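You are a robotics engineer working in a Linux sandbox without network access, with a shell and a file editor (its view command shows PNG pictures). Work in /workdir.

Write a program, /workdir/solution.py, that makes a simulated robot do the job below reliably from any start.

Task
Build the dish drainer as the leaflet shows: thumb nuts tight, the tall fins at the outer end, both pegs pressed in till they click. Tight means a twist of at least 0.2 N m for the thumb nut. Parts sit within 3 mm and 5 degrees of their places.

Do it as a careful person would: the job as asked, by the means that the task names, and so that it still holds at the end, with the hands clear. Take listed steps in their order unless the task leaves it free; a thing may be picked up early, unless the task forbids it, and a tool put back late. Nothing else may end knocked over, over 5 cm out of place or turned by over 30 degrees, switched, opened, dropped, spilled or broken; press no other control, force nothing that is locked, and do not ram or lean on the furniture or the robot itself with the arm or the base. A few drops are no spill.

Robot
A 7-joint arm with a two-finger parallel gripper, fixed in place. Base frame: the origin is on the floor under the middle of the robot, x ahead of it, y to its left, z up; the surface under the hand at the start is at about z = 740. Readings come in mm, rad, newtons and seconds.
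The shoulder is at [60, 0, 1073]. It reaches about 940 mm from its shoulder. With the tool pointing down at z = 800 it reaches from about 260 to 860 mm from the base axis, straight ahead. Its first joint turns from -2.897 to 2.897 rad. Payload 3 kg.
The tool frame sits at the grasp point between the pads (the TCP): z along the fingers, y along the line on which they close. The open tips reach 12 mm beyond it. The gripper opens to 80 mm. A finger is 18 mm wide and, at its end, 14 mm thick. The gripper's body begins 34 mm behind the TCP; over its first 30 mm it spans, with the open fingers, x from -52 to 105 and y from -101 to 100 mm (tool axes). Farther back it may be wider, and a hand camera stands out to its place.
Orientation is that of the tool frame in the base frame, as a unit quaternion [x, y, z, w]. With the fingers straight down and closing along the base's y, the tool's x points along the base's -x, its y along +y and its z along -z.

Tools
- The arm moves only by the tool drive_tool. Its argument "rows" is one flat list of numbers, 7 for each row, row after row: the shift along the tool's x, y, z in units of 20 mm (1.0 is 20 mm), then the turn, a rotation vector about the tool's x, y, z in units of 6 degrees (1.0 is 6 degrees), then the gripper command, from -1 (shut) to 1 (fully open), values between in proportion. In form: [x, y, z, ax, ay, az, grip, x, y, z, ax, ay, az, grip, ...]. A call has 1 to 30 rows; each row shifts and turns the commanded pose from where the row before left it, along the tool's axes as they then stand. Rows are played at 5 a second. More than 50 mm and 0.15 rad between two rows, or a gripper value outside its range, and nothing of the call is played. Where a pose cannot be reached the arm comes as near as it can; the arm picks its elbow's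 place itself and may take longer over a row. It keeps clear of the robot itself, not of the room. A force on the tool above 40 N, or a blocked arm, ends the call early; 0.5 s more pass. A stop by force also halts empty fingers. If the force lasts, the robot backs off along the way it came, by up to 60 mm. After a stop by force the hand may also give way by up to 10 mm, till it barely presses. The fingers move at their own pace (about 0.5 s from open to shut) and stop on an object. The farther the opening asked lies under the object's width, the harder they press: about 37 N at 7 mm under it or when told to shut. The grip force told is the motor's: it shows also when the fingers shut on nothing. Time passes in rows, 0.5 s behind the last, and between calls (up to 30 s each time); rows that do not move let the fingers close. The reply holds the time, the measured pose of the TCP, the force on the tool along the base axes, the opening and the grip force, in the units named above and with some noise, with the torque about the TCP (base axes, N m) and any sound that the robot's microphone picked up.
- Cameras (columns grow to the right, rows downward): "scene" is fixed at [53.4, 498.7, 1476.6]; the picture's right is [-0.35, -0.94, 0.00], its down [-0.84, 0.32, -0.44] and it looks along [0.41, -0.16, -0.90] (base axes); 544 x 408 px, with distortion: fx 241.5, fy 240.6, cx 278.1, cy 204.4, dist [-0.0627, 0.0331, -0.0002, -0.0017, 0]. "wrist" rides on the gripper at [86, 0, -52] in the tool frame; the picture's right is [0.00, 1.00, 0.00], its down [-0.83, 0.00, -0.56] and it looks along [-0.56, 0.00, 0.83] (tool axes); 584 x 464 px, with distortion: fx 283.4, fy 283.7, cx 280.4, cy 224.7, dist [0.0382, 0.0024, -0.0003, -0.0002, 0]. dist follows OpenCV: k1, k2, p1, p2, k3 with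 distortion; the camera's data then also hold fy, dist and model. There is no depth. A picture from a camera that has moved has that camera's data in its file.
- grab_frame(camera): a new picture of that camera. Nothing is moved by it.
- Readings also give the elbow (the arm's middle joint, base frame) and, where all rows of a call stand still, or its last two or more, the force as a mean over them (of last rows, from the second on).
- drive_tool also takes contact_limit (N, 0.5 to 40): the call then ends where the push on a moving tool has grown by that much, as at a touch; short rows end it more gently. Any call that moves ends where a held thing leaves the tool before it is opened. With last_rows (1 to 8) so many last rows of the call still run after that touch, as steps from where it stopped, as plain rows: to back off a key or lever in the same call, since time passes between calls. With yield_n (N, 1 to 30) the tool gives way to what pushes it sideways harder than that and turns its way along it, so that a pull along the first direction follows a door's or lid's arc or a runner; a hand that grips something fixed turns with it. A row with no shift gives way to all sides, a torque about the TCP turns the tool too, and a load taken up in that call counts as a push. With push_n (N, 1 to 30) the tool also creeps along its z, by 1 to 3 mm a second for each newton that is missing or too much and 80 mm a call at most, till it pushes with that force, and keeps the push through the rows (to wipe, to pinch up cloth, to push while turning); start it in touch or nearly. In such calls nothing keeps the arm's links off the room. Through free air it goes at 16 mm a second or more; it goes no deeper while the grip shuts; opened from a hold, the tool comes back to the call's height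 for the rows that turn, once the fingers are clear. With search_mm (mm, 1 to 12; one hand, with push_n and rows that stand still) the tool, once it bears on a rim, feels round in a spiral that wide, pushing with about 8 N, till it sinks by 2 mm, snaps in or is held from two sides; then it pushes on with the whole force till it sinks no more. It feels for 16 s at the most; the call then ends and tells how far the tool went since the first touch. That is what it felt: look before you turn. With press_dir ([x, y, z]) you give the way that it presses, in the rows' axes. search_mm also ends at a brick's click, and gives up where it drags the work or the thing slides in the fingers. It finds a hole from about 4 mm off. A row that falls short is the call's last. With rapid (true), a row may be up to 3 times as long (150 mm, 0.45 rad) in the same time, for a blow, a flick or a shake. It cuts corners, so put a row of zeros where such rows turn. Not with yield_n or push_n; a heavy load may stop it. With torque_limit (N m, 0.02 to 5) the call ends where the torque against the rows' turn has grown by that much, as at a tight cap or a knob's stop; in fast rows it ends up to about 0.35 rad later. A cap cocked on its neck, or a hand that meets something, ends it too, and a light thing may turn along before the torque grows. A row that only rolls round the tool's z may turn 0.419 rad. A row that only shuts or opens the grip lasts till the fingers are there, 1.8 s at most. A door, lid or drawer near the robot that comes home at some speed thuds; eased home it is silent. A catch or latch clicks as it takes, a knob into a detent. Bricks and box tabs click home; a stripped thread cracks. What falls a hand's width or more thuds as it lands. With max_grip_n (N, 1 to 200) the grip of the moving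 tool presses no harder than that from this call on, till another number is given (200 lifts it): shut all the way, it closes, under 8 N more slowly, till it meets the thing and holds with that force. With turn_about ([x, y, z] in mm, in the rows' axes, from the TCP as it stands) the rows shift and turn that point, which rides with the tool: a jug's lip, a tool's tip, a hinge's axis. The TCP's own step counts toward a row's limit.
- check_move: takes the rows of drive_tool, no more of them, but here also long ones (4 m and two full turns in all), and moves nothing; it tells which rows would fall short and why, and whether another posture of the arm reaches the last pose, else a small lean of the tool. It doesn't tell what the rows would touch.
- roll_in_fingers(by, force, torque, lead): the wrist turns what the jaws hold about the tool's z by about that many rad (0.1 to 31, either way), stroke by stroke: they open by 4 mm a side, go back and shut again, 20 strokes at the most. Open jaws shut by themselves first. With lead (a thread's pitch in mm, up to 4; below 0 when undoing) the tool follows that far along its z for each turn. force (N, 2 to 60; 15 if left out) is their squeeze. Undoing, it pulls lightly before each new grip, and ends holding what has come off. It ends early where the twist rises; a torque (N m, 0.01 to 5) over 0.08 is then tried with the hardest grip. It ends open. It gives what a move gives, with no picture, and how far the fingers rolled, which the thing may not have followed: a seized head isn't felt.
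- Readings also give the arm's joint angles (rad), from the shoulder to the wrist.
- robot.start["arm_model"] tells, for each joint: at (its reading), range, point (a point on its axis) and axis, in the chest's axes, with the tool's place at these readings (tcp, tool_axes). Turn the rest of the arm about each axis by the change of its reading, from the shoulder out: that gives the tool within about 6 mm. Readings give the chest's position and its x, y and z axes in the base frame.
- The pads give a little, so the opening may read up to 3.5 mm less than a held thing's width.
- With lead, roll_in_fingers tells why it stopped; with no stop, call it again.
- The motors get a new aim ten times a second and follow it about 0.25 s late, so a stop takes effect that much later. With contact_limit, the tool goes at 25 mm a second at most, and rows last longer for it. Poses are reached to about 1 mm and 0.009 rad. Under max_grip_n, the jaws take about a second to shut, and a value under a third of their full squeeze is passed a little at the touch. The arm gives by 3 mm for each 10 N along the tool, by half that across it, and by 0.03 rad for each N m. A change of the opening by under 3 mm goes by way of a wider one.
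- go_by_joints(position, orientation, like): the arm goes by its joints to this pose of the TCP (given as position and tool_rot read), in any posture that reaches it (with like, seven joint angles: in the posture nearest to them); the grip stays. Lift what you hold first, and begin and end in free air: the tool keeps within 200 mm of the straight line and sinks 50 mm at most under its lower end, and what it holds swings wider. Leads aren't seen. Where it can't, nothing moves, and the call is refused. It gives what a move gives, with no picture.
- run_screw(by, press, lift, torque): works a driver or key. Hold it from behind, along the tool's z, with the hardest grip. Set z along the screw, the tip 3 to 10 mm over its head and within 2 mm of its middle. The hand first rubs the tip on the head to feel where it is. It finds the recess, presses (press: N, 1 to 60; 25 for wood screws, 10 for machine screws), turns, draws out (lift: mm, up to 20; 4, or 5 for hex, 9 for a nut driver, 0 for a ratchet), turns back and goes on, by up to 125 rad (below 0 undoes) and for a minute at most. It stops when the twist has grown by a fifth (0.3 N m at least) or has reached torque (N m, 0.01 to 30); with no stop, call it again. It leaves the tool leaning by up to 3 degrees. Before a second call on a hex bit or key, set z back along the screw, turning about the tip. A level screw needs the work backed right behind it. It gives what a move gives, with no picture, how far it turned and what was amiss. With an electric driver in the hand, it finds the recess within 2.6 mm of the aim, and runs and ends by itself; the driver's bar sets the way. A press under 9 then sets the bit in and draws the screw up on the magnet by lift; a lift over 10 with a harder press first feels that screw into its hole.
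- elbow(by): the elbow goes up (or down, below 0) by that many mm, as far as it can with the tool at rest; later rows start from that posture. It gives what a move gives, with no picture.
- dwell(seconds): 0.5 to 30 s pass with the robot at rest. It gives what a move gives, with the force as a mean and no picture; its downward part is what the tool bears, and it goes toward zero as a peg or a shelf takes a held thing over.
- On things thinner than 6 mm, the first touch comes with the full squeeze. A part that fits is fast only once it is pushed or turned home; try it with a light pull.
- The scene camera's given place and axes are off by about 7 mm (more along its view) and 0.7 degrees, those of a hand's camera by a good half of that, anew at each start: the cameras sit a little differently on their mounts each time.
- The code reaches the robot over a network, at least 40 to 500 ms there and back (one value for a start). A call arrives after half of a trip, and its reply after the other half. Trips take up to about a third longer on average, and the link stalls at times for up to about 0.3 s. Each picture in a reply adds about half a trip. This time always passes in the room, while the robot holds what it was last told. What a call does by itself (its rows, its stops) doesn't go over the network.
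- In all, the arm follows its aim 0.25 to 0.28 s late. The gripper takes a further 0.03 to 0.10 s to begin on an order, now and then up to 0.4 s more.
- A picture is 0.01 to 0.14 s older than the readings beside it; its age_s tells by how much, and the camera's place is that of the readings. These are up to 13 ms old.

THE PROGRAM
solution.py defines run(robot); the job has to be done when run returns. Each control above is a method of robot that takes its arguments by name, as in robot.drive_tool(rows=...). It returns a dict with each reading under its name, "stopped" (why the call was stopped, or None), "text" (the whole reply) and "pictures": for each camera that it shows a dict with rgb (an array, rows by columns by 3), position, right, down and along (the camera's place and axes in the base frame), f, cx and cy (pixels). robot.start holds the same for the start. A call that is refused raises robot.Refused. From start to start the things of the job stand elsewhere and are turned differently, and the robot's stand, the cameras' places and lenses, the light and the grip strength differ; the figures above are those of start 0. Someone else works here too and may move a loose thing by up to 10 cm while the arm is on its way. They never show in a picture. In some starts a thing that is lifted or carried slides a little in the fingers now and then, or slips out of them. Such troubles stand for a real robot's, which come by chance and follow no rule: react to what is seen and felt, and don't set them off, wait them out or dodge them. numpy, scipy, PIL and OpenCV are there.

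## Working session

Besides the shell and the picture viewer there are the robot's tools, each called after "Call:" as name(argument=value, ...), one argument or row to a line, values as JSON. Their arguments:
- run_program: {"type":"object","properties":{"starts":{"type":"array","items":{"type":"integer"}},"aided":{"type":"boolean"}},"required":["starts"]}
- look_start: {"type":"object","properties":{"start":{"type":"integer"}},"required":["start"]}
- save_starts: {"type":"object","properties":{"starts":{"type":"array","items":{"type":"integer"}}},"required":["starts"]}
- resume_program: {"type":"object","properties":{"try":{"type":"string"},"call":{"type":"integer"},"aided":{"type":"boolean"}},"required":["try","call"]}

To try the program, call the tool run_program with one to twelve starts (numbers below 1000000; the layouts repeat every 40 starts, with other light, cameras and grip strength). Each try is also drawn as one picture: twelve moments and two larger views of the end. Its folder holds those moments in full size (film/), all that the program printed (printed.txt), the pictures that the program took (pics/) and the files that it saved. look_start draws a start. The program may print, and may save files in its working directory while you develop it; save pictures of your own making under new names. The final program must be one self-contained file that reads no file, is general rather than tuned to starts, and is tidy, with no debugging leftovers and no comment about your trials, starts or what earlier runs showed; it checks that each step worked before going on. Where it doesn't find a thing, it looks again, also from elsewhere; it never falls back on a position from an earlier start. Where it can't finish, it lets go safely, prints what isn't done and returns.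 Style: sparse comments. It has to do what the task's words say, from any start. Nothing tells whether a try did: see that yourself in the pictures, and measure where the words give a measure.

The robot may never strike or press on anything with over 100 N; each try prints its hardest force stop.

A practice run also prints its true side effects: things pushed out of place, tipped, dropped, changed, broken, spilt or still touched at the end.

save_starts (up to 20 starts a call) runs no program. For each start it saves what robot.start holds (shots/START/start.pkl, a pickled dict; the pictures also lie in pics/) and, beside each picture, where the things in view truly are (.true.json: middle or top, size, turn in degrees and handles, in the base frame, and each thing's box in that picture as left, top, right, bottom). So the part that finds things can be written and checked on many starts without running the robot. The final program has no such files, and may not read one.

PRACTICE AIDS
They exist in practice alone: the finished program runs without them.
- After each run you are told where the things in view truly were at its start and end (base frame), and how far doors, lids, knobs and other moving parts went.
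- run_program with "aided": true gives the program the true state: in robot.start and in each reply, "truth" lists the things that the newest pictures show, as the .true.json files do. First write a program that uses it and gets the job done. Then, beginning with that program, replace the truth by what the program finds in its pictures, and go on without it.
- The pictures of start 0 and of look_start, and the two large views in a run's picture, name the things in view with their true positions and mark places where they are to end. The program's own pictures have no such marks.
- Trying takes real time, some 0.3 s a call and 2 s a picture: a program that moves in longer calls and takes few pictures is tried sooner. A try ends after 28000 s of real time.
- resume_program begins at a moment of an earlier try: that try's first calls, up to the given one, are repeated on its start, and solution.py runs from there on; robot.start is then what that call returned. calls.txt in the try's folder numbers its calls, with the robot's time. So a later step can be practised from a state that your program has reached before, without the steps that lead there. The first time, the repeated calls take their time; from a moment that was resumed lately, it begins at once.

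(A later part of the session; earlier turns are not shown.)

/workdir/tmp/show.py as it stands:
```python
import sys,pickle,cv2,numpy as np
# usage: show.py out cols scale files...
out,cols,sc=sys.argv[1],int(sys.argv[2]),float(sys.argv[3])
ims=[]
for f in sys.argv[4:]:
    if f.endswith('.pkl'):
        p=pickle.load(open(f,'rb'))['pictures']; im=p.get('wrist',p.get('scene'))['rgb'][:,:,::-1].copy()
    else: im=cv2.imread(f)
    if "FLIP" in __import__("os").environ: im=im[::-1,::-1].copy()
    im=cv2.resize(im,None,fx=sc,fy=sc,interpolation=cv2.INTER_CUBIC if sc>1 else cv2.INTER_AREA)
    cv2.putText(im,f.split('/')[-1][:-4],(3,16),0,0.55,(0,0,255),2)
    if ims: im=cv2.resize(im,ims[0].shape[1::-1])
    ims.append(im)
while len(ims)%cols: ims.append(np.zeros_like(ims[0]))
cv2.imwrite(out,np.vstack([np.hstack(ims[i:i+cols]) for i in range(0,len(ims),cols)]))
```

Call:
run_program(
  starts=[0,1,3,4,8,10,12,22,24,30,32,38],
  aided=true,
)

```text
start 0: the program ran to its end; ended at 32 s after 24 calls; force stops 0; side effects: none; picture: runs/009_start0/film.png
truly, at the start (base frame, mm): drainer slab middle [415.0, 458.0, 765.0], turned 143.0 degrees; notched rail middle [291.0, 363.0, 751.0], turned 136.0 degrees; notched rail middle [400.0, 175.0, 751.0], turned 127.0 degrees; tall plate fin middle [135.0, 809.0, 795.0], turned -56.0 degrees; tall plate fin middle [191.0, 724.0, 795.0], turned -56.0 degrees; tall plate fin middle [210.0, 695.0, 795.0], turned -56.0 degrees; short plate fin middle [154.0, 780.0, 779.0], turned -56.0 degrees; short plate fin middle [172.0, 752.0, 779.0], turned -56.0 degrees; short plate fin middle [229.0, 667.0, 779.0], turned -56.0 degrees; cutlery holder middle [776.0, 243.0, 781.0], turned -51.0 degrees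; cutlery divider middle [547.0, 211.0, 809.0], turned -51.0 degrees; thumb nut middle [141.0, 447.0, 748.0], turned -35.0 degrees; thumb nut middle [10.0, 569.0, 748.0], turned 104.0 degrees; thumb nut middle [577.0, 67.0, 748.0], turned 40.0 degrees; thumb nut middle [532.0, 26.0, 748.0], turned 5.0 degrees; drying peg middle [583.0, 167.0, 808.0], turned 129.0 degrees
truly, at the end (base frame, mm): drainer slab middle [415.0, 458.0, 765.0], turned 143.0 degrees; notched rail middle [291.0, 363.0, 751.0], turned 136.0 degrees; tall plate fin middle [135.0, 809.0, 795.0], turned -56.0 degrees; tall plate fin middle [191.0, 724.0, 795.0], turned -56.0 degrees; tall plate fin middle [210.0, 695.0, 795.0], turned -56.0 degrees; short plate fin middle [154.0, 780.0, 779.0], turned -56.0 degrees; short plate fin middle [172.0, 752.0, 779.0], turned -56.0 degrees; short plate fin middle [229.0, 667.0, 779.0], turned -56.0 degrees; cutlery holder middle [776.0, 243.0, 781.0], turned -51.0 degrees; thumb nut middle [141.0, 447.0, 748.0], turned -35.0 degrees; thumb nut middle [10.0, 569.0, 748.0], turned 104.0 degrees; peg holder middle [583.0, 167.0, 758.0], turned -51.0 degrees; dish drainer leaflet middle [673.0, 590.0, 873.0], turned -54.0 degrees; fin holder middle [182.0, 738.0, 752.0], turned -56.0 degrees

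start 1: the program ran to its end; ended at 36 s after 24 calls; force stops 0; side effects: none; picture: runs/009_start1/film.png
truly, at the start (base frame, mm): drainer slab middle [548.0, 362.0, 765.0], turned -39.0 degrees; notched rail middle [34.0, 507.0, 751.0], turned 139.0 degrees; notched rail middle [480.0, 86.0, 751.0], turned 122.0 degrees; tall plate fin middle [222.0, 628.0, 795.0], turned -34.0 degrees; tall plate fin middle [307.0, 572.0, 795.0], turned -34.0 degrees; tall plate fin middle [335.0, 553.0, 795.0], turned -34.0 degrees; short plate fin middle [250.0, 610.0, 779.0], turned -34.0 degrees; short plate fin middle [279.0, 591.0, 779.0], turned -34.0 degrees; short plate fin middle [364.0, 534.0, 779.0], turned -34.0 degrees; cutlery holder middle [800.0, 190.0, 781.0], turned -51.0 degrees; cutlery divider middle [718.0, 89.0, 809.0], turned -49.0 degrees; thumb nut middle [219.0, 330.0, 748.0], turned -85.0 degrees; thumb nut middle [150.0, 540.0, 748.0], turned -74.0 degrees; thumb nut middle [638.0, 113.0, 748.0], turned -24.0 degrees; thumb nut middle [643.0, -86.0, 748.0], turned 160.0 degrees; drying peg middle [755.0, 47.0, 808.0], turned 131.0 degrees
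truly, at the end (base frame, mm): drainer slab middle [548.0, 362.0, 765.0], turned -39.0 degrees; notched rail middle [34.0, 507.0, 751.0], turned 139.0 degrees; notched rail middle [480.0, 86.0, 751.0], turned 122.0 degrees; tall plate fin middle [222.0, 628.0, 795.0], turned -34.0 degrees; tall plate fin middle [307.0, 572.0, 795.0], turned -34.0 degrees; tall plate fin middle [335.0, 553.0, 795.0], turned -34.0 degrees; short plate fin middle [250.0, 610.0, 779.0], turned -34.0 degrees; short plate fin middle [279.0, 591.0, 779.0], turned -34.0 degrees; short plate fin middle [364.0, 534.0, 779.0], turned -34.0 degrees; cutlery holder middle [800.0, 190.0, 781.0], turned -51.0 degrees; thumb nut middle [219.0, 330.0, 748.0], turned -85.0 degrees; thumb nut middle [150.0, 540.0, 748.0], turned -74.0 degrees; dish drainer leaflet middle [754.0, 523.0, 873.0], turned -49.0 degrees; fin holder middle [293.0, 581.0, 752.0], turned -34.0 degrees

start 3: the program ran to its end; ended at 32 s after 24 calls; force stops 0; side effects: none; picture: runs/009_start3/film.png
truly, at the start (base frame, mm): drainer slab middle [538.0, -7.0, 765.0], turned -87.0 degrees; notched rail middle [363.0, 113.0, 751.0], turned 95.0 degrees; notched rail middle [358.0, -243.0, 751.0], turned -91.0 degrees; tall plate fin middle [571.0, 429.0, 795.0], turned -106.0 degrees; tall plate fin middle [543.0, 331.0, 795.0], turned -106.0 degrees; tall plate fin middle [533.0, 299.0, 795.0], turned -106.0 degrees; short plate fin middle [562.0, 397.0, 779.0], turned -106.0 degrees; short plate fin middle [552.0, 364.0, 779.0], turned -106.0 degrees; short plate fin middle [524.0, 266.0, 779.0], turned -106.0 degrees; cutlery holder middle [692.0, -392.0, 781.0], turned 170.0 degrees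; cutlery divider middle [433.0, -269.0, 809.0], turned -59.0 degrees; thumb nut middle [336.0, 259.0, 748.0], turned -20.0 degrees; thumb nut middle [335.0, 352.0, 748.0], turned 175.0 degrees; thumb nut middle [316.0, -329.0, 748.0], turned 111.0 degrees; thumb nut middle [348.0, -454.0, 748.0], turned -162.0 degrees; drying peg middle [462.0, -317.0, 808.0], turned 121.0 degrees
truly, at the end (base frame, mm): drainer slab middle [538.0, -7.0, 765.0], turned -87.0 degrees; notched rail middle [363.0, 113.0, 751.0], turned 95.0 degrees; notched rail middle [358.0, -243.0, 751.0], turned -91.0 degrees; tall plate fin middle [571.0, 429.0, 795.0], turned -106.0 degrees; tall plate fin middle [543.0, 331.0, 795.0], turned -106.0 degrees; tall plate fin middle [533.0, 299.0, 795.0], turned -106.0 degrees; short plate fin middle [562.0, 397.0, 779.0], turned -106.0 degrees; short plate fin middle [552.0, 364.0, 779.0], turned -106.0 degrees; short plate fin middle [524.0, 266.0, 779.0], turned -106.0 degrees; cutlery holder middle [692.0, -392.0, 781.0], turned 170.0 degrees; thumb nut middle [336.0, 259.0, 748.0], turned -20.0 degrees; thumb nut middle [335.0, 352.0, 748.0], turned 175.0 degrees; drying peg middle [491.0, -365.0, 808.0], turned 121.0 degrees; peg holder middle [462.0, -317.0, 758.0], turned -59.0 degrees; dish drainer leaflet middle [833.0, -56.0, 873.0], turned -89.0 degrees; fin holder middle [547.0, 348.0, 752.0], turned -106.0 degrees

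start 4: the program ran to its end; ended at 39 s after 24 calls; force stops 0; side effects: none; picture: runs/009_start4/film.png
truly, at the start (base frame, mm): drainer slab middle [391.0, 440.0, 765.0], turned -38.0 degrees; notched rail middle [158.0, 396.0, 751.0], turned -76.0 degrees; notched rail middle [323.0, 181.0, 751.0], turned -47.0 degrees; tall plate fin middle [194.0, 836.0, 795.0], turned -79.0 degrees; tall plate fin middle [214.0, 736.0, 795.0], turned -79.0 degrees; tall plate fin middle [221.0, 703.0, 795.0], turned -79.0 degrees; short plate fin middle [200.0, 803.0, 779.0], turned -79.0 degrees; short plate fin middle [207.0, 769.0, 779.0], turned -79.0 degrees; short plate fin middle [227.0, 669.0, 779.0], turned -79.0 degrees; cutlery holder middle [801.0, 222.0, 781.0], turned -126.0 degrees; cutlery divider middle [501.0, 185.0, 809.0], turned -51.0 degrees; thumb nut middle [9.0, 521.0, 748.0], turned 143.0 degrees; thumb nut middle [99.0, 597.0, 748.0], turned -82.0 degrees; thumb nut middle [445.0, 23.0, 748.0], turned -130.0 degrees; thumb nut middle [588.0, -56.0, 748.0], turned -75.0 degrees; drying peg middle [536.0, 141.0, 808.0], turned 129.0 degrees
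truly, at the end (base frame, mm): drainer slab middle [391.0, 440.0, 765.0], turned -38.0 degrees; notched rail middle [158.0, 396.0, 751.0], turned -76.0 degrees; tall plate fin middle [194.0, 836.0, 795.0], turned -79.0 degrees; tall plate fin middle [214.0, 736.0, 795.0], turned -79.0 degrees; tall plate fin middle [221.0, 703.0, 795.0], turned -79.0 degrees; short plate fin middle [200.0, 803.0, 779.0], turned -79.0 degrees; short plate fin middle [207.0, 769.0, 779.0], turned -79.0 degrees; short plate fin middle [227.0, 669.0, 779.0], turned -79.0 degrees; cutlery holder middle [801.0, 222.0, 781.0], turned -126.0 degrees; cutlery divider middle [501.0, 185.0, 809.0], turned -51.0 degrees; thumb nut middle [9.0, 521.0, 748.0], turned 143.0 degrees; thumb nut middle [99.0, 597.0, 748.0], turned -82.0 degrees; thumb nut middle [445.0, 23.0, 748.0], turned -130.0 degrees; thumb nut middle [588.0, -56.0, 748.0], turned -75.0 degrees; drying peg middle [536.0, 141.0, 808.0], turned 129.0 degrees; drying peg middle [571.0, 97.0, 808.0], turned 129.0 degrees

start 8: the program ran to its end; ended at 42 s after 24 calls; force stops 0; side effects: none; picture: runs/009_start8/film.png
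truly, at the start (base frame, mm): drainer slab middle [591.0, 376.0, 765.0], turned -46.0 degrees; notched rail middle [378.0, 308.0, 751.0], turned 103.0 degrees; notched rail middle [571.0, 76.0, 751.0], turned 137.0 degrees; tall plate fin middle [290.0, 669.0, 795.0], turned -27.0 degrees; tall plate fin middle [381.0, 622.0, 795.0], turned -27.0 degrees; tall plate fin middle [411.0, 606.0, 795.0], turned -27.0 degrees; short plate fin middle [320.0, 653.0, 779.0], turned -27.0 degrees; short plate fin middle [351.0, 638.0, 779.0], turned -27.0 degrees; short plate fin middle [441.0, 591.0, 779.0], turned -27.0 degrees; cutlery holder middle [932.0, 213.0, 781.0], turned 112.0 degrees; cutlery divider middle [634.0, 141.0, 809.0], turned -53.0 degrees; thumb nut middle [231.0, 409.0, 748.0], turned 118.0 degrees; thumb nut middle [290.0, 492.0, 748.0], turned -66.0 degrees; thumb nut middle [669.0, -34.0, 748.0], turned -158.0 degrees; thumb nut middle [751.0, -1.0, 748.0], turned -51.0 degrees; drying peg middle [667.0, 96.0, 808.0], turned 127.0 degrees
truly, at the end (base frame, mm): drainer slab middle [591.0, 376.0, 765.0], turned -46.0 degrees; notched rail middle [378.0, 308.0, 751.0], turned 103.0 degrees; notched rail middle [571.0, 76.0, 751.0], turned 137.0 degrees; tall plate fin middle [290.0, 669.0, 795.0], turned -27.0 degrees; tall plate fin middle [381.0, 622.0, 795.0], turned -27.0 degrees; tall plate fin middle [411.0, 606.0, 795.0], turned -27.0 degrees; short plate fin middle [320.0, 653.0, 779.0], turned -27.0 degrees; short plate fin middle [351.0, 638.0, 779.0], turned -27.0 degrees; short plate fin middle [441.0, 591.0, 779.0], turned -27.0 degrees; cutlery holder middle [932.0, 213.0, 781.0], turned 112.0 degrees; cutlery divider middle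 [634.0, 141.0, 809.0], turned -53.0 degrees; thumb nut middle [231.0, 409.0, 748.0], turned 118.0 degrees; thumb nut middle [290.0, 492.0, 748.0], turned -66.0 degrees; thumb nut middle [669.0, -34.0, 748.0], turned -158.0 degrees; thumb nut middle [751.0, -1.0, 748.0], turned -51.0 degrees; drying peg middle [667.0, 96.0, 808.0], turned 127.0 degrees

start 10: the program ran to its end; ended at 39 s after 24 calls; force stops 0; side effects: none; picture: runs/009_start10/film.png
truly, at the start (base frame, mm): drainer slab middle [507.0, 362.0, 765.0], turned -44.0 degrees; notched rail middle [405.0, 154.0, 751.0], turned 140.0 degrees; notched rail middle [457.0, 178.0, 751.0], turned -48.0 degrees; tall plate fin middle [271.0, 745.0, 795.0], turned -60.0 degrees; tall plate fin middle [322.0, 656.0, 795.0], turned -60.0 degrees; tall plate fin middle [339.0, 627.0, 795.0], turned -60.0 degrees; short plate fin middle [288.0, 715.0, 779.0], turned -60.0 degrees; short plate fin middle [305.0, 686.0, 779.0], turned -60.0 degrees; short plate fin middle [356.0, 597.0, 779.0], turned -60.0 degrees; cutlery holder middle [821.0, 137.0, 781.0], turned -45.0 degrees; cutlery divider middle [687.0, 90.0, 809.0], turned -39.0 degrees; thumb nut middle [133.0, 433.0, 748.0], turned 19.0 degrees; thumb nut middle [569.0, 24.0, 748.0], turned 48.0 degrees; thumb nut middle [622.0, -20.0, 748.0], turned 7.0 degrees; drying peg middle [731.0, 55.0, 808.0], turned 141.0 degrees; drying peg middle [774.0, 19.0, 808.0], turned 141.0 degrees
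truly, at the end (base frame, mm): drainer slab middle [507.0, 362.0, 765.0], turned -44.0 degrees; notched rail middle [405.0, 154.0, 751.0], turned 140.0 degrees; notched rail middle [457.0, 178.0, 751.0], turned -48.0 degrees; tall plate fin middle [271.0, 745.0, 795.0], turned -60.0 degrees; tall plate fin middle [322.0, 656.0, 795.0], turned -60.0 degrees; tall plate fin middle [339.0, 627.0, 795.0], turned -60.0 degrees; short plate fin middle [288.0, 715.0, 779.0], turned -60.0 degrees; short plate fin middle [305.0, 686.0, 779.0], turned -60.0 degrees; short plate fin middle [356.0, 597.0, 779.0], turned -60.0 degrees; cutlery holder middle [821.0, 137.0, 781.0], turned -45.0 degrees; cutlery divider middle [687.0, 90.0, 809.0], turned -39.0 degrees; thumb nut middle [133.0, 433.0, 748.0], turned 19.0 degrees; thumb nut middle [569.0, 24.0, 748.0], turned 48.0 degrees; thumb nut middle [622.0, -20.0, 748.0], turned 7.0 degrees; drying peg middle [731.0, 55.0, 808.0], turned 141.0 degrees; drying peg middle [774.0, 19.0, 808.0], turned 141.0 degrees

start 12: the program ran to its end; ended at 41 s after 24 calls; force stops 0; side effects: none; picture: runs/009_start12/film.png
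truly, at the start (base frame, mm): drainer slab middle [583.0, 347.0, 765.0], turned -46.0 degrees; notched rail middle [512.0, 589.0, 751.0], turned -40.0 degrees; notched rail middle [417.0, 277.0, 751.0], turned 146.0 degrees; tall plate fin middle [280.0, 641.0, 795.0], turned -40.0 degrees; tall plate fin middle [358.0, 575.0, 795.0], turned -40.0 degrees; tall plate fin middle [384.0, 553.0, 795.0], turned -40.0 degrees; short plate fin middle [306.0, 619.0, 779.0], turned -40.0 degrees; short plate fin middle [332.0, 597.0, 779.0], turned -40.0 degrees; short plate fin middle [410.0, 531.0, 779.0], turned -40.0 degrees; cutlery holder middle [614.0, 79.0, 781.0], turned 87.0 degrees; cutlery divider middle [757.0, 166.0, 809.0], turned -41.0 degrees; thumb nut middle [208.0, 453.0, 748.0], turned -45.0 degrees; thumb nut middle [249.0, 418.0, 748.0], turned 139.0 degrees; thumb nut middle [686.0, -20.0, 748.0], turned 108.0 degrees; thumb nut middle [897.0, 51.0, 748.0], turned -72.0 degrees; drying peg middle [799.0, 129.0, 808.0], turned 139.0 degrees
truly, at the end (base frame, mm): drainer slab middle [583.0, 347.0, 765.0], turned -46.0 degrees; notched rail middle [512.0, 589.0, 751.0], turned -40.0 degrees; notched rail middle [417.0, 277.0, 751.0], turned 146.0 degrees; tall plate fin middle [280.0, 641.0, 795.0], turned -40.0 degrees; tall plate fin middle [358.0, 575.0, 795.0], turned -40.0 degrees; tall plate fin middle [384.0, 553.0, 795.0], turned -40.0 degrees; short plate fin middle [306.0, 619.0, 779.0], turned -40.0 degrees; short plate fin middle [332.0, 597.0, 779.0], turned -40.0 degrees; short plate fin middle [410.0, 531.0, 779.0], turned -40.0 degrees; cutlery holder middle [614.0, 79.0, 781.0], turned 87.0 degrees; cutlery divider middle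 [757.0, 166.0, 809.0], turned -41.0 degrees; thumb nut middle [208.0, 453.0, 748.0], turned -45.0 degrees; thumb nut middle [249.0, 418.0, 748.0], turned 139.0 degrees; thumb nut middle [686.0, -20.0, 748.0], turned 108.0 degrees; thumb nut middle [897.0, 51.0, 748.0], turned -72.0 degrees; drying peg middle [799.0, 129.0, 808.0], turned 139.0 degrees

start 22: the program ran to its end; ended at 40 s after 24 calls; force stops 0; side effects: none; picture: runs/009_start22/film.png
truly, at the start (base frame, mm): drainer slab middle [461.0, 490.0, 765.0], turned -47.0 degrees; notched rail middle [258.0, 433.0, 751.0], turned -7.0 degrees; notched rail middle [462.0, 237.0, 751.0], turned -39.0 degrees; tall plate fin middle [161.0, 782.0, 795.0], turned -32.0 degrees; tall plate fin middle [247.0, 727.0, 795.0], turned -32.0 degrees; tall plate fin middle [276.0, 709.0, 795.0], turned -32.0 degrees; short plate fin middle [190.0, 763.0, 779.0], turned -32.0 degrees; short plate fin middle [218.0, 745.0, 779.0], turned -32.0 degrees; short plate fin middle [305.0, 690.0, 779.0], turned -32.0 degrees; cutlery holder middle [702.0, 347.0, 781.0], turned -46.0 degrees; cutlery divider middle [657.0, 247.0, 809.0], turned -40.0 degrees; thumb nut middle [198.0, 585.0, 748.0], turned -133.0 degrees; thumb nut middle [158.0, 618.0, 748.0], turned 54.0 degrees; thumb nut middle [647.0, 131.0, 748.0], turned -46.0 degrees; thumb nut middle [609.0, 197.0, 748.0], turned 91.0 degrees; drying peg middle [699.0, 211.0, 808.0], turned 140.0 degrees
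truly, at the end (base frame, mm): drainer slab middle [461.0, 490.0, 765.0], turned -47.0 degrees; notched rail middle [258.0, 433.0, 751.0], turned -7.0 degrees; notched rail middle [462.0, 237.0, 751.0], turned -39.0 degrees; tall plate fin middle [161.0, 782.0, 795.0], turned -32.0 degrees; tall plate fin middle [247.0, 727.0, 795.0], turned -32.0 degrees; tall plate fin middle [276.0, 709.0, 795.0], turned -32.0 degrees; short plate fin middle [190.0, 763.0, 779.0], turned -32.0 degrees; short plate fin middle [218.0, 745.0, 779.0], turned -32.0 degrees; short plate fin middle [305.0, 690.0, 779.0], turned -32.0 degrees; cutlery holder middle [702.0, 347.0, 781.0], turned -46.0 degrees; cutlery divider middle [657.0, 247.0, 809.0], turned -40.0 degrees; thumb nut middle [198.0, 585.0, 748.0], turned -133.0 degrees; thumb nut middle [158.0, 618.0, 748.0], turned 54.0 degrees; thumb nut middle [647.0, 131.0, 748.0], turned -46.0 degrees; thumb nut middle [609.0, 197.0, 748.0], turned 91.0 degrees; drying peg middle [699.0, 211.0, 808.0], turned 140.0 degrees

start 24: the program ran to its end; ended at 31 s after 24 calls; force stops 0; side effects: none; picture: runs/009_start24/film.png
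truly, at the start (base frame, mm): drainer slab middle [449.0, 421.0, 765.0], turned -45.0 degrees; notched rail middle [269.0, 368.0, 751.0], turned -49.0 degrees; notched rail middle [620.0, 273.0, 751.0], turned -133.0 degrees; tall plate fin middle [152.0, 769.0, 795.0], turned -46.0 degrees; tall plate fin middle [223.0, 696.0, 795.0], turned -46.0 degrees; tall plate fin middle [246.0, 672.0, 795.0], turned -46.0 degrees; short plate fin middle [175.0, 745.0, 779.0], turned -46.0 degrees; short plate fin middle [199.0, 721.0, 779.0], turned -46.0 degrees; short plate fin middle [270.0, 647.0, 779.0], turned -46.0 degrees; cutlery holder middle [822.0, 186.0, 781.0], turned -23.0 degrees; cutlery divider middle [645.0, 200.0, 809.0], turned -44.0 degrees; thumb nut middle [185.0, 508.0, 748.0], turned -37.0 degrees; thumb nut middle [58.0, 512.0, 748.0], turned 159.0 degrees; thumb nut middle [493.0, 163.0, 748.0], turned -150.0 degrees; thumb nut middle [759.0, -6.0, 748.0], turned -131.0 degrees; drying peg middle [685.0, 162.0, 808.0], turned 136.0 degrees
truly, at the end (base frame, mm): drainer slab middle [449.0, 421.0, 765.0], turned -45.0 degrees; notched rail middle [269.0, 368.0, 751.0], turned -49.0 degrees; notched rail middle [620.0, 273.0, 751.0], turned -133.0 degrees; tall plate fin middle [152.0, 769.0, 795.0], turned -46.0 degrees; tall plate fin middle [223.0, 696.0, 795.0], turned -46.0 degrees; tall plate fin middle [246.0, 672.0, 795.0], turned -46.0 degrees; short plate fin middle [175.0, 745.0, 779.0], turned -46.0 degrees; short plate fin middle [199.0, 721.0, 779.0], turned -46.0 degrees; short plate fin middle [270.0, 647.0, 779.0], turned -46.0 degrees; cutlery holder middle [822.0, 186.0, 781.0], turned -23.0 degrees; cutlery divider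 middle [645.0, 200.0, 809.0], turned -44.0 degrees; thumb nut middle [185.0, 508.0, 748.0], turned -37.0 degrees; thumb nut middle [58.0, 512.0, 748.0], turned 159.0 degrees; thumb nut middle [493.0, 163.0, 748.0], turned -150.0 degrees; thumb nut middle [759.0, -6.0, 748.0], turned -131.0 degrees; drying peg middle [685.0, 162.0, 808.0], turned 136.0 degrees

start 30: the program ran to its end; ended at 29 s after 24 calls; force stops 0; side effects: none; picture: runs/009_start30/film.png
truly, at the start (base frame, mm): drainer slab middle [535.0, 458.0, 765.0], turned -46.0 degrees; notched rail middle [314.0, 362.0, 751.0], turned -44.0 degrees; notched rail middle [465.0, 329.0, 751.0], turned -35.0 degrees; tall plate fin middle [268.0, 772.0, 795.0], turned -39.0 degrees; tall plate fin middle [347.0, 708.0, 795.0], turned -39.0 degrees; tall plate fin middle [374.0, 686.0, 795.0], turned -39.0 degrees; short plate fin middle [295.0, 751.0, 779.0], turned -39.0 degrees; short plate fin middle [321.0, 729.0, 779.0], turned -39.0 degrees; short plate fin middle [400.0, 665.0, 779.0], turned -39.0 degrees; cutlery holder middle [870.0, 298.0, 781.0], turned -39.0 degrees; cutlery divider middle [758.0, 224.0, 809.0], turned -28.0 degrees; thumb nut middle [276.0, 487.0, 748.0], turned 30.0 degrees; thumb nut middle [561.0, 128.0, 748.0], turned -62.0 degrees; thumb nut middle [698.0, 38.0, 748.0], turned -145.0 degrees; drying peg middle [807.0, 198.0, 808.0], turned 152.0 degrees; drying peg middle [857.0, 172.0, 808.0], turned 152.0 degrees
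truly, at the end (base frame, mm): drainer slab middle [535.0, 458.0, 765.0], turned -46.0 degrees; notched rail middle [314.0, 362.0, 751.0], turned -44.0 degrees; notched rail middle [465.0, 329.0, 751.0], turned -35.0 degrees; tall plate fin middle [268.0, 772.0, 795.0], turned -39.0 degrees; tall plate fin middle [347.0, 708.0, 795.0], turned -39.0 degrees; tall plate fin middle [374.0, 686.0, 795.0], turned -39.0 degrees; short plate fin middle [295.0, 751.0, 779.0], turned -39.0 degrees; short plate fin middle [321.0, 729.0, 779.0], turned -39.0 degrees; short plate fin middle [400.0, 665.0, 779.0], turned -39.0 degrees; cutlery holder middle [870.0, 298.0, 781.0], turned -39.0 degrees; cutlery divider middle [758.0, 224.0, 809.0], turned -28.0 degrees; thumb nut middle [276.0, 487.0, 748.0], turned 30.0 degrees; thumb nut middle [561.0, 128.0, 748.0], turned -62.0 degrees; thumb nut middle [698.0, 38.0, 748.0], turned -145.0 degrees; drying peg middle [807.0, 198.0, 808.0], turned 152.0 degrees; drying peg middle [857.0, 172.0, 808.0], turned 152.0 degrees

start 32: the program ran to its end; ended at 35 s after 24 calls; force stops 0; side effects: none; picture: runs/009_start32/film.png
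truly, at the start (base frame, mm): drainer slab middle [571.0, -23.0, 765.0], turned -88.0 degrees; notched rail middle [346.0, 37.0, 751.0], turned -91.0 degrees; notched rail middle [398.0, -83.0, 751.0], turned -91.0 degrees; tall plate fin middle [647.0, 421.0, 795.0], turned -107.0 degrees; tall plate fin middle [617.0, 323.0, 795.0], turned -107.0 degrees; tall plate fin middle [607.0, 291.0, 795.0], turned -107.0 degrees; short plate fin middle [637.0, 388.0, 779.0], turned -107.0 degrees; short plate fin middle [627.0, 356.0, 779.0], turned -107.0 degrees; short plate fin middle [597.0, 258.0, 779.0], turned -107.0 degrees; cutlery holder middle [642.0, -339.0, 781.0], turned -133.0 degrees; cutlery divider middle [531.0, -268.0, 809.0], turned -89.0 degrees; thumb nut middle [417.0, 191.0, 748.0], turned 164.0 degrees; thumb nut middle [382.0, 360.0, 748.0], turned -139.0 degrees; thumb nut middle [449.0, -132.0, 748.0], turned -29.0 degrees; thumb nut middle [358.0, -281.0, 748.0], turned 106.0 degrees; drying peg middle [532.0, -324.0, 808.0], turned 91.0 degrees
truly, at the end (base frame, mm): drainer slab middle [571.0, -23.0, 765.0], turned -88.0 degrees; notched rail middle [346.0, 37.0, 751.0], turned -91.0 degrees; notched rail middle [398.0, -83.0, 751.0], turned -91.0 degrees; tall plate fin middle [647.0, 421.0, 795.0], turned -107.0 degrees; tall plate fin middle [617.0, 323.0, 795.0], turned -107.0 degrees; tall plate fin middle [607.0, 291.0, 795.0], turned -107.0 degrees; short plate fin middle [597.0, 258.0, 779.0], turned -107.0 degrees; cutlery holder middle [642.0, -339.0, 781.0], turned -133.0 degrees; cutlery divider middle [531.0, -268.0, 809.0], turned -89.0 degrees; thumb nut middle [449.0, -132.0, 748.0], turned -29.0 degrees; thumb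 nut middle [358.0, -281.0, 748.0], turned 106.0 degrees; drying peg middle [532.0, -324.0, 808.0], turned 91.0 degrees; drying peg middle [533.0, -380.0, 808.0], turned 91.0 degrees; peg holder middle [532.0, -324.0, 758.0], turned -89.0 degrees; dish drainer leaflet middle [844.0, 32.0, 873.0], turned -91.0 degrees; fin holder middle [622.0, 339.0, 752.0], turned -107.0 degrees

start 38: the program ran to its end; ended at 39 s after 24 calls; force stops 0; side effects: none; picture: runs/009_start38/film.png
truly, at the start (base frame, mm): drainer slab middle [507.0, 476.0, 765.0], turned -40.0 degrees; notched rail middle [318.0, 391.0, 751.0], turned -73.0 degrees; notched rail middle [394.0, 180.0, 751.0], turned 135.0 degrees; tall plate fin middle [168.0, 794.0, 795.0], turned -46.0 degrees; tall plate fin middle [239.0, 720.0, 795.0], turned -46.0 degrees; tall plate fin middle [262.0, 696.0, 795.0], turned -46.0 degrees; short plate fin middle [192.0, 769.0, 779.0], turned -46.0 degrees; short plate fin middle [215.0, 745.0, 779.0], turned -46.0 degrees; short plate fin middle [286.0, 671.0, 779.0], turned -46.0 degrees; cutlery holder middle [463.0, 233.0, 781.0], turned -62.0 degrees; cutlery divider middle [685.0, 256.0, 809.0], turned -51.0 degrees; thumb nut middle [168.0, 619.0, 748.0], turned -119.0 degrees; thumb nut middle [116.0, 529.0, 748.0], turned 137.0 degrees; thumb nut middle [632.0, 156.0, 748.0], turned 114.0 degrees; thumb nut middle [781.0, -4.0, 748.0], turned -178.0 degrees; drying peg middle [721.0, 212.0, 808.0], turned 129.0 degrees
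truly, at the end (base frame, mm): drainer slab middle [507.0, 476.0, 765.0], turned -40.0 degrees; notched rail middle [318.0, 391.0, 751.0], turned -73.0 degrees; notched rail middle [394.0, 180.0, 751.0], turned 135.0 degrees; tall plate fin middle [168.0, 794.0, 795.0], turned -46.0 degrees; tall plate fin middle [239.0, 720.0, 795.0], turned -46.0 degrees; tall plate fin middle [262.0, 696.0, 795.0], turned -46.0 degrees; short plate fin middle [192.0, 769.0, 779.0], turned -46.0 degrees; short plate fin middle [215.0, 745.0, 779.0], turned -46.0 degrees; short plate fin middle [286.0, 671.0, 779.0], turned -46.0 degrees; cutlery holder middle [463.0, 233.0, 781.0], turned -62.0 degrees; cutlery divider middle [685.0, 256.0, 809.0], turned -51.0 degrees; thumb nut middle [168.0, 619.0, 748.0], turned -119.0 degrees; thumb nut middle [116.0, 529.0, 748.0], turned 137.0 degrees; thumb nut middle [632.0, 156.0, 748.0], turned 114.0 degrees; thumb nut middle [781.0, -4.0, 748.0], turned -178.0 degrees; drying peg middle [721.0, 212.0, 808.0], turned 129.0 degrees
```

```bash
cd /workdir; ls runs; FLIP=1 python3 tmp/show.py tmp/v.png 6 0.5 runs/009_start{1,12,24,32,38}/v?.pkl
```

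```text
002_start1
004_start0
005_start0
006_start0
007_start0
008_start0
008_start3
009_start0
009_start1
009_start10
009_start12
009_start22
009_start24
009_start3
009_start30
009_start32
009_start38
009_start4
009_start8
```

View /workdir/tmp/v.png

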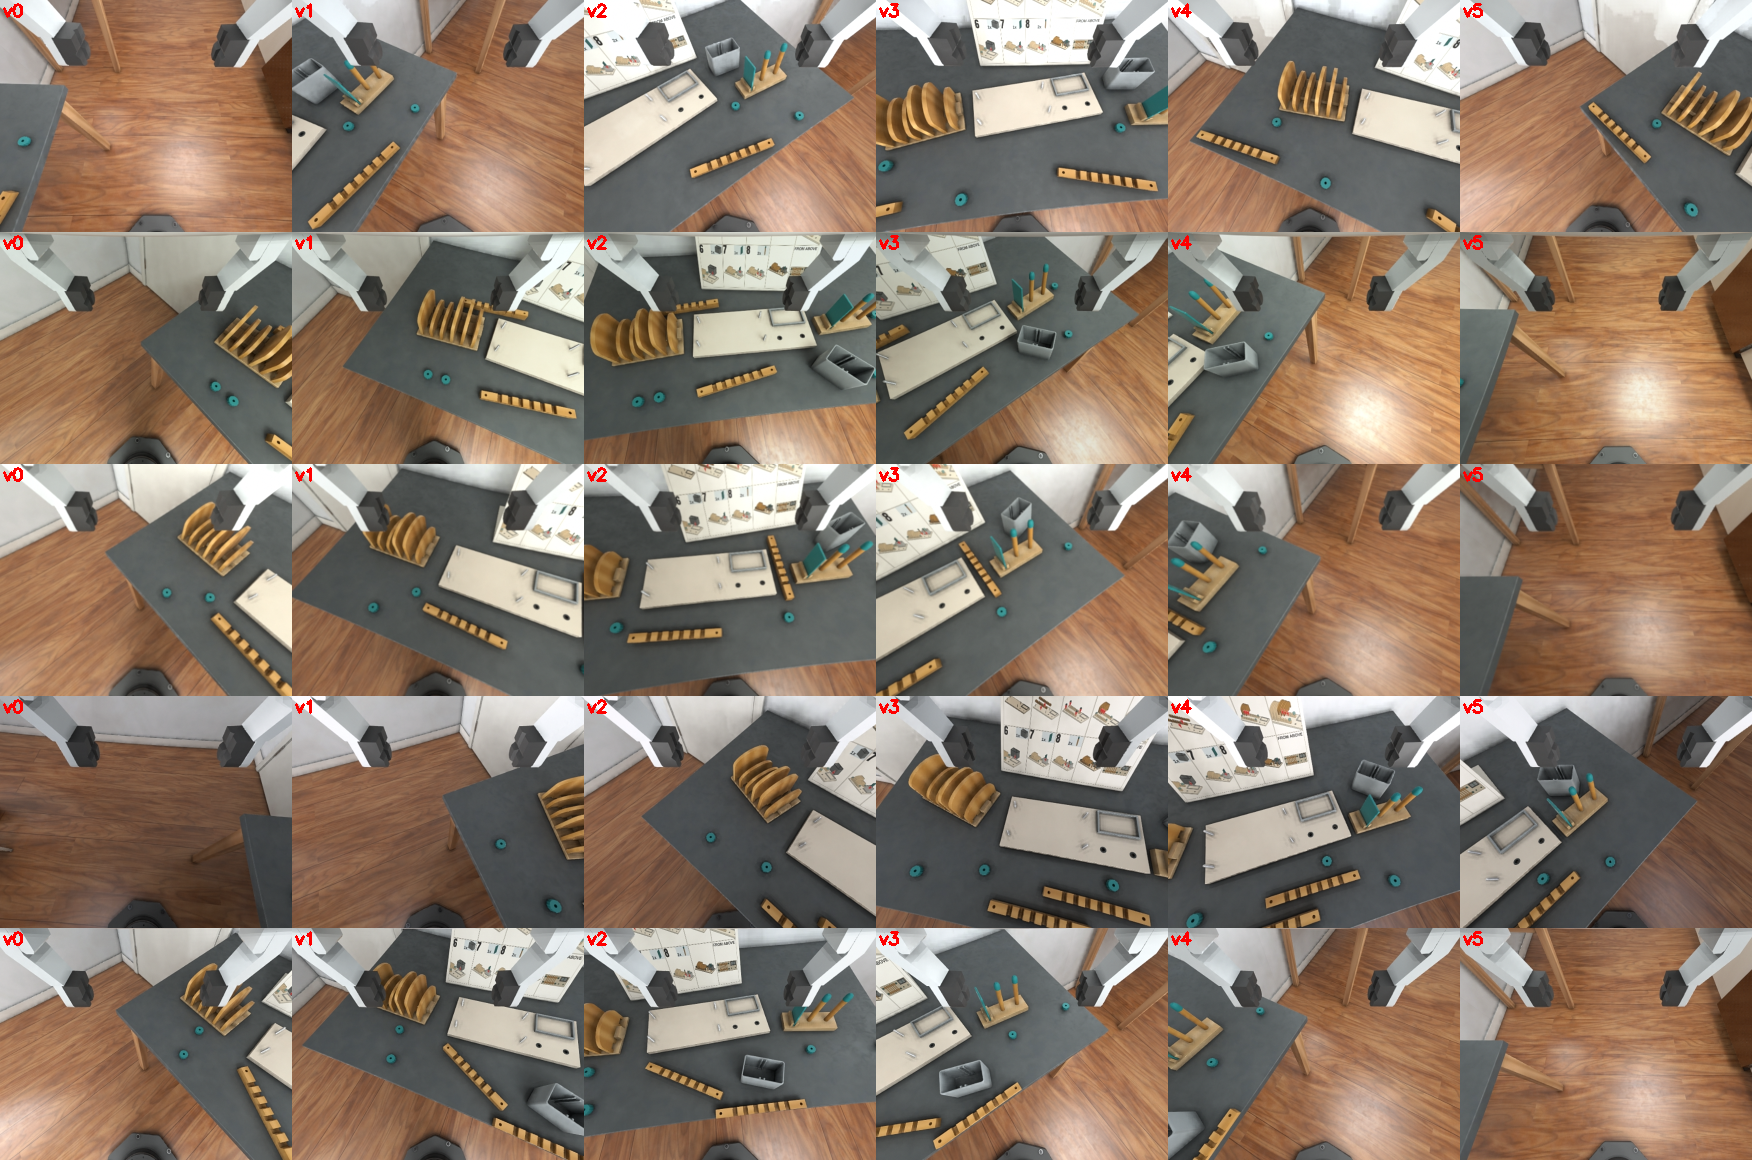

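```bash
cd /workdir; ls; ls tmp runs | head -100; cat tmp/base.py; cat tmp/collect_tail.py
```

```text
pics
runs
shots
solution.py
src
start0
tmp
runs:
002_start1
004_start0
005_start0
006_start0
007_start0
008_start0
008_start3
009_start0
009_start1
009_start10
009_start12
009_start22
009_start24
009_start3
009_start30
009_start32
009_start38
009_start4
009_start8

tmp:
base.py
collect_tail.py
d0.png
d1.png
d10.png
d11.png
d12.png
d13.png
d14.png
d2.png
d3.png
d4.png
d5.png
d6.png
d7.png
d8.png
d9.png
f0.png
f1.png
f2.png
f3.png
f4.png
h0.png
h1.png
h2.png
h3.png
h4.png
h5.png
lay.py
lay0.png
lay20.png
m0.png
m12.png
m18.png
m2.py
m24.png
m3.py
m30.png
m36.png
m6.png
m_slab.py
meas.py
mont.py
n0.png
n1.png
n2.png
n3.png
n4.png
n5.png
ortho.py
p0.png
p1.png
p2.png
p3.png
p4.png
r0.png
r1.png
r2.png
r3.png
r4.png
r5.png
r6.png
show.py
v.png
v2.png
v3.png
v4.png
v5.png
x_slab.pkl
import numpy as np, cv2, pickle, time
from scipy.spatial.transform import Rotation as Rot
def down(yaw, pitch=0.0):
    # camera side looks toward yaw; pitch>0 swings the fingers outward
    R0=np.array([[-1,0,0],[0,1,0],[0,0,-1.]])
    return Rot.from_euler('z',yaw).as_matrix()@Rot.from_euler('y',-pitch).as_matrix()@R0
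class Arm:
    def __init__(s,robot):
        s.r=robot; s.take(robot.start); s.g=1.0; s.n=0
    def take(s,o):
        s.o=o; s.p=np.array(o['position'],float); s.R=Rot.from_quat(o['tool_rot']).as_matrix(); return o
    def rows(s,p,R,step=40,ang=0.12,g=None,still=0):
        g=s.g if g is None else g
        rv=Rot.from_matrix(s.R.T@R).as_rotvec(); d=np.array(p,float)-s.p
        n=int(max(1,np.ceil(np.linalg.norm(d)/step),np.ceil(np.linalg.norm(rv)/ang)))
        out=[];Rc=s.R
        for i in range(n):
            out.append(list(Rc.T@d/n/20)+list(rv/n/np.radians(6))+[g]); Rc=Rc@Rot.from_rotvec(rv/n).as_matrix()
        return out+[[0]*6+[g]]*still
    def move(s,p,R=None,step=40,ang=0.12,g=None,still=0,**kw):
        R=s.R if R is None else R
        rows=s.rows(p,R,step,ang,g,still)
        if g is not None: s.g=g
        for i in range(0,len(rows),30):
            t=time.time()
            o=s.take(s.r.drive_tool(rows=[float(v) for r in rows[i:i+30] for v in r],**kw))
            if o['stopped']: break
        print('move',np.round(p,1),'->',o['position'],'err',np.round(s.p-p,1),np.round(np.degrees(Rot.from_matrix(R.T@s.R).as_rotvec()),2),'F',o['force'],'w',o['grip_width'],o['stopped'],list(o.get('pictures',{})),'t',o['time_s'],'q',o['joint angles'])
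        return o
    def snap(s,name,cam='wrist'):
        o=s.r.grab_frame(camera=cam)
        pickle.dump({**s.o,**o},open(f'{name}.pkl','wb'))
        return o
def run(robot):
    a=Arm(robot); Z=np.array([0,0,1.])
    cp,cR=a.p.copy(),a.R.copy()
    def go(p,R,still=0,**kw):
        nonlocal cp,cR
        a.p,a.R=cp,cR
        rows=a.rows(p,R,still=still,step=45,ang=0.14)
        cp,cR=np.array(p,float),R
        a.take(robot.drive_tool(rows=[float(v) for r in rows for v in r],**kw))
    def U(d): return np.array([np.cos(np.radians(d)),np.sin(np.radians(d)),0])
    sl=[t for t in robot.start['truth'] if 'slab' in t['name']][0]
    c=np.array(sl['centre'][:2]+[757.]); az=np.degrees(np.arctan2(c[1],c[0]-60))
    azs=[-45,-17,11,39,67,95]
    go([cp[0],cp[1],1090],cR)
    a0=np.degrees(np.arctan2(cp[1],cp[0]-60))
    if a0>25: azs=azs[::-1]
    for k in np.linspace(a0,azs[0],4)[1:-1]: go(U(k)*440+[60,0,1090],down(np.radians(k),np.radians(-10)))
    for i,k in enumerate(azs):
        go(U(k)*440+[60,0,1090],down(np.radians(k),np.radians(-10)),still=1); a.snap('v%d'%i)
    go(U((az+azs[-1])/2)*440+[60,0,1090],down(np.radians((az+azs[-1])/2),np.radians(-10)))
    def view(name,c,yaw,pitch,dist):
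        R=down(np.radians(yaw),np.radians(pitch))
        al=R@np.array([-0.56,0,0.83]); dn=R@np.array([-0.83,0,-0.56])
        cam=np.array(c,float)-dist*(al-0.15*dn)
        go(cam-R@np.array([86,0,-52]),R,still=1); a.snap(name)
    view('c0',c,az-70,-5,280)
    view('c1',c,az,-28,270)
    view('c2',c,az+70,-5,280)
    view('c3',c,az,18,270)
```

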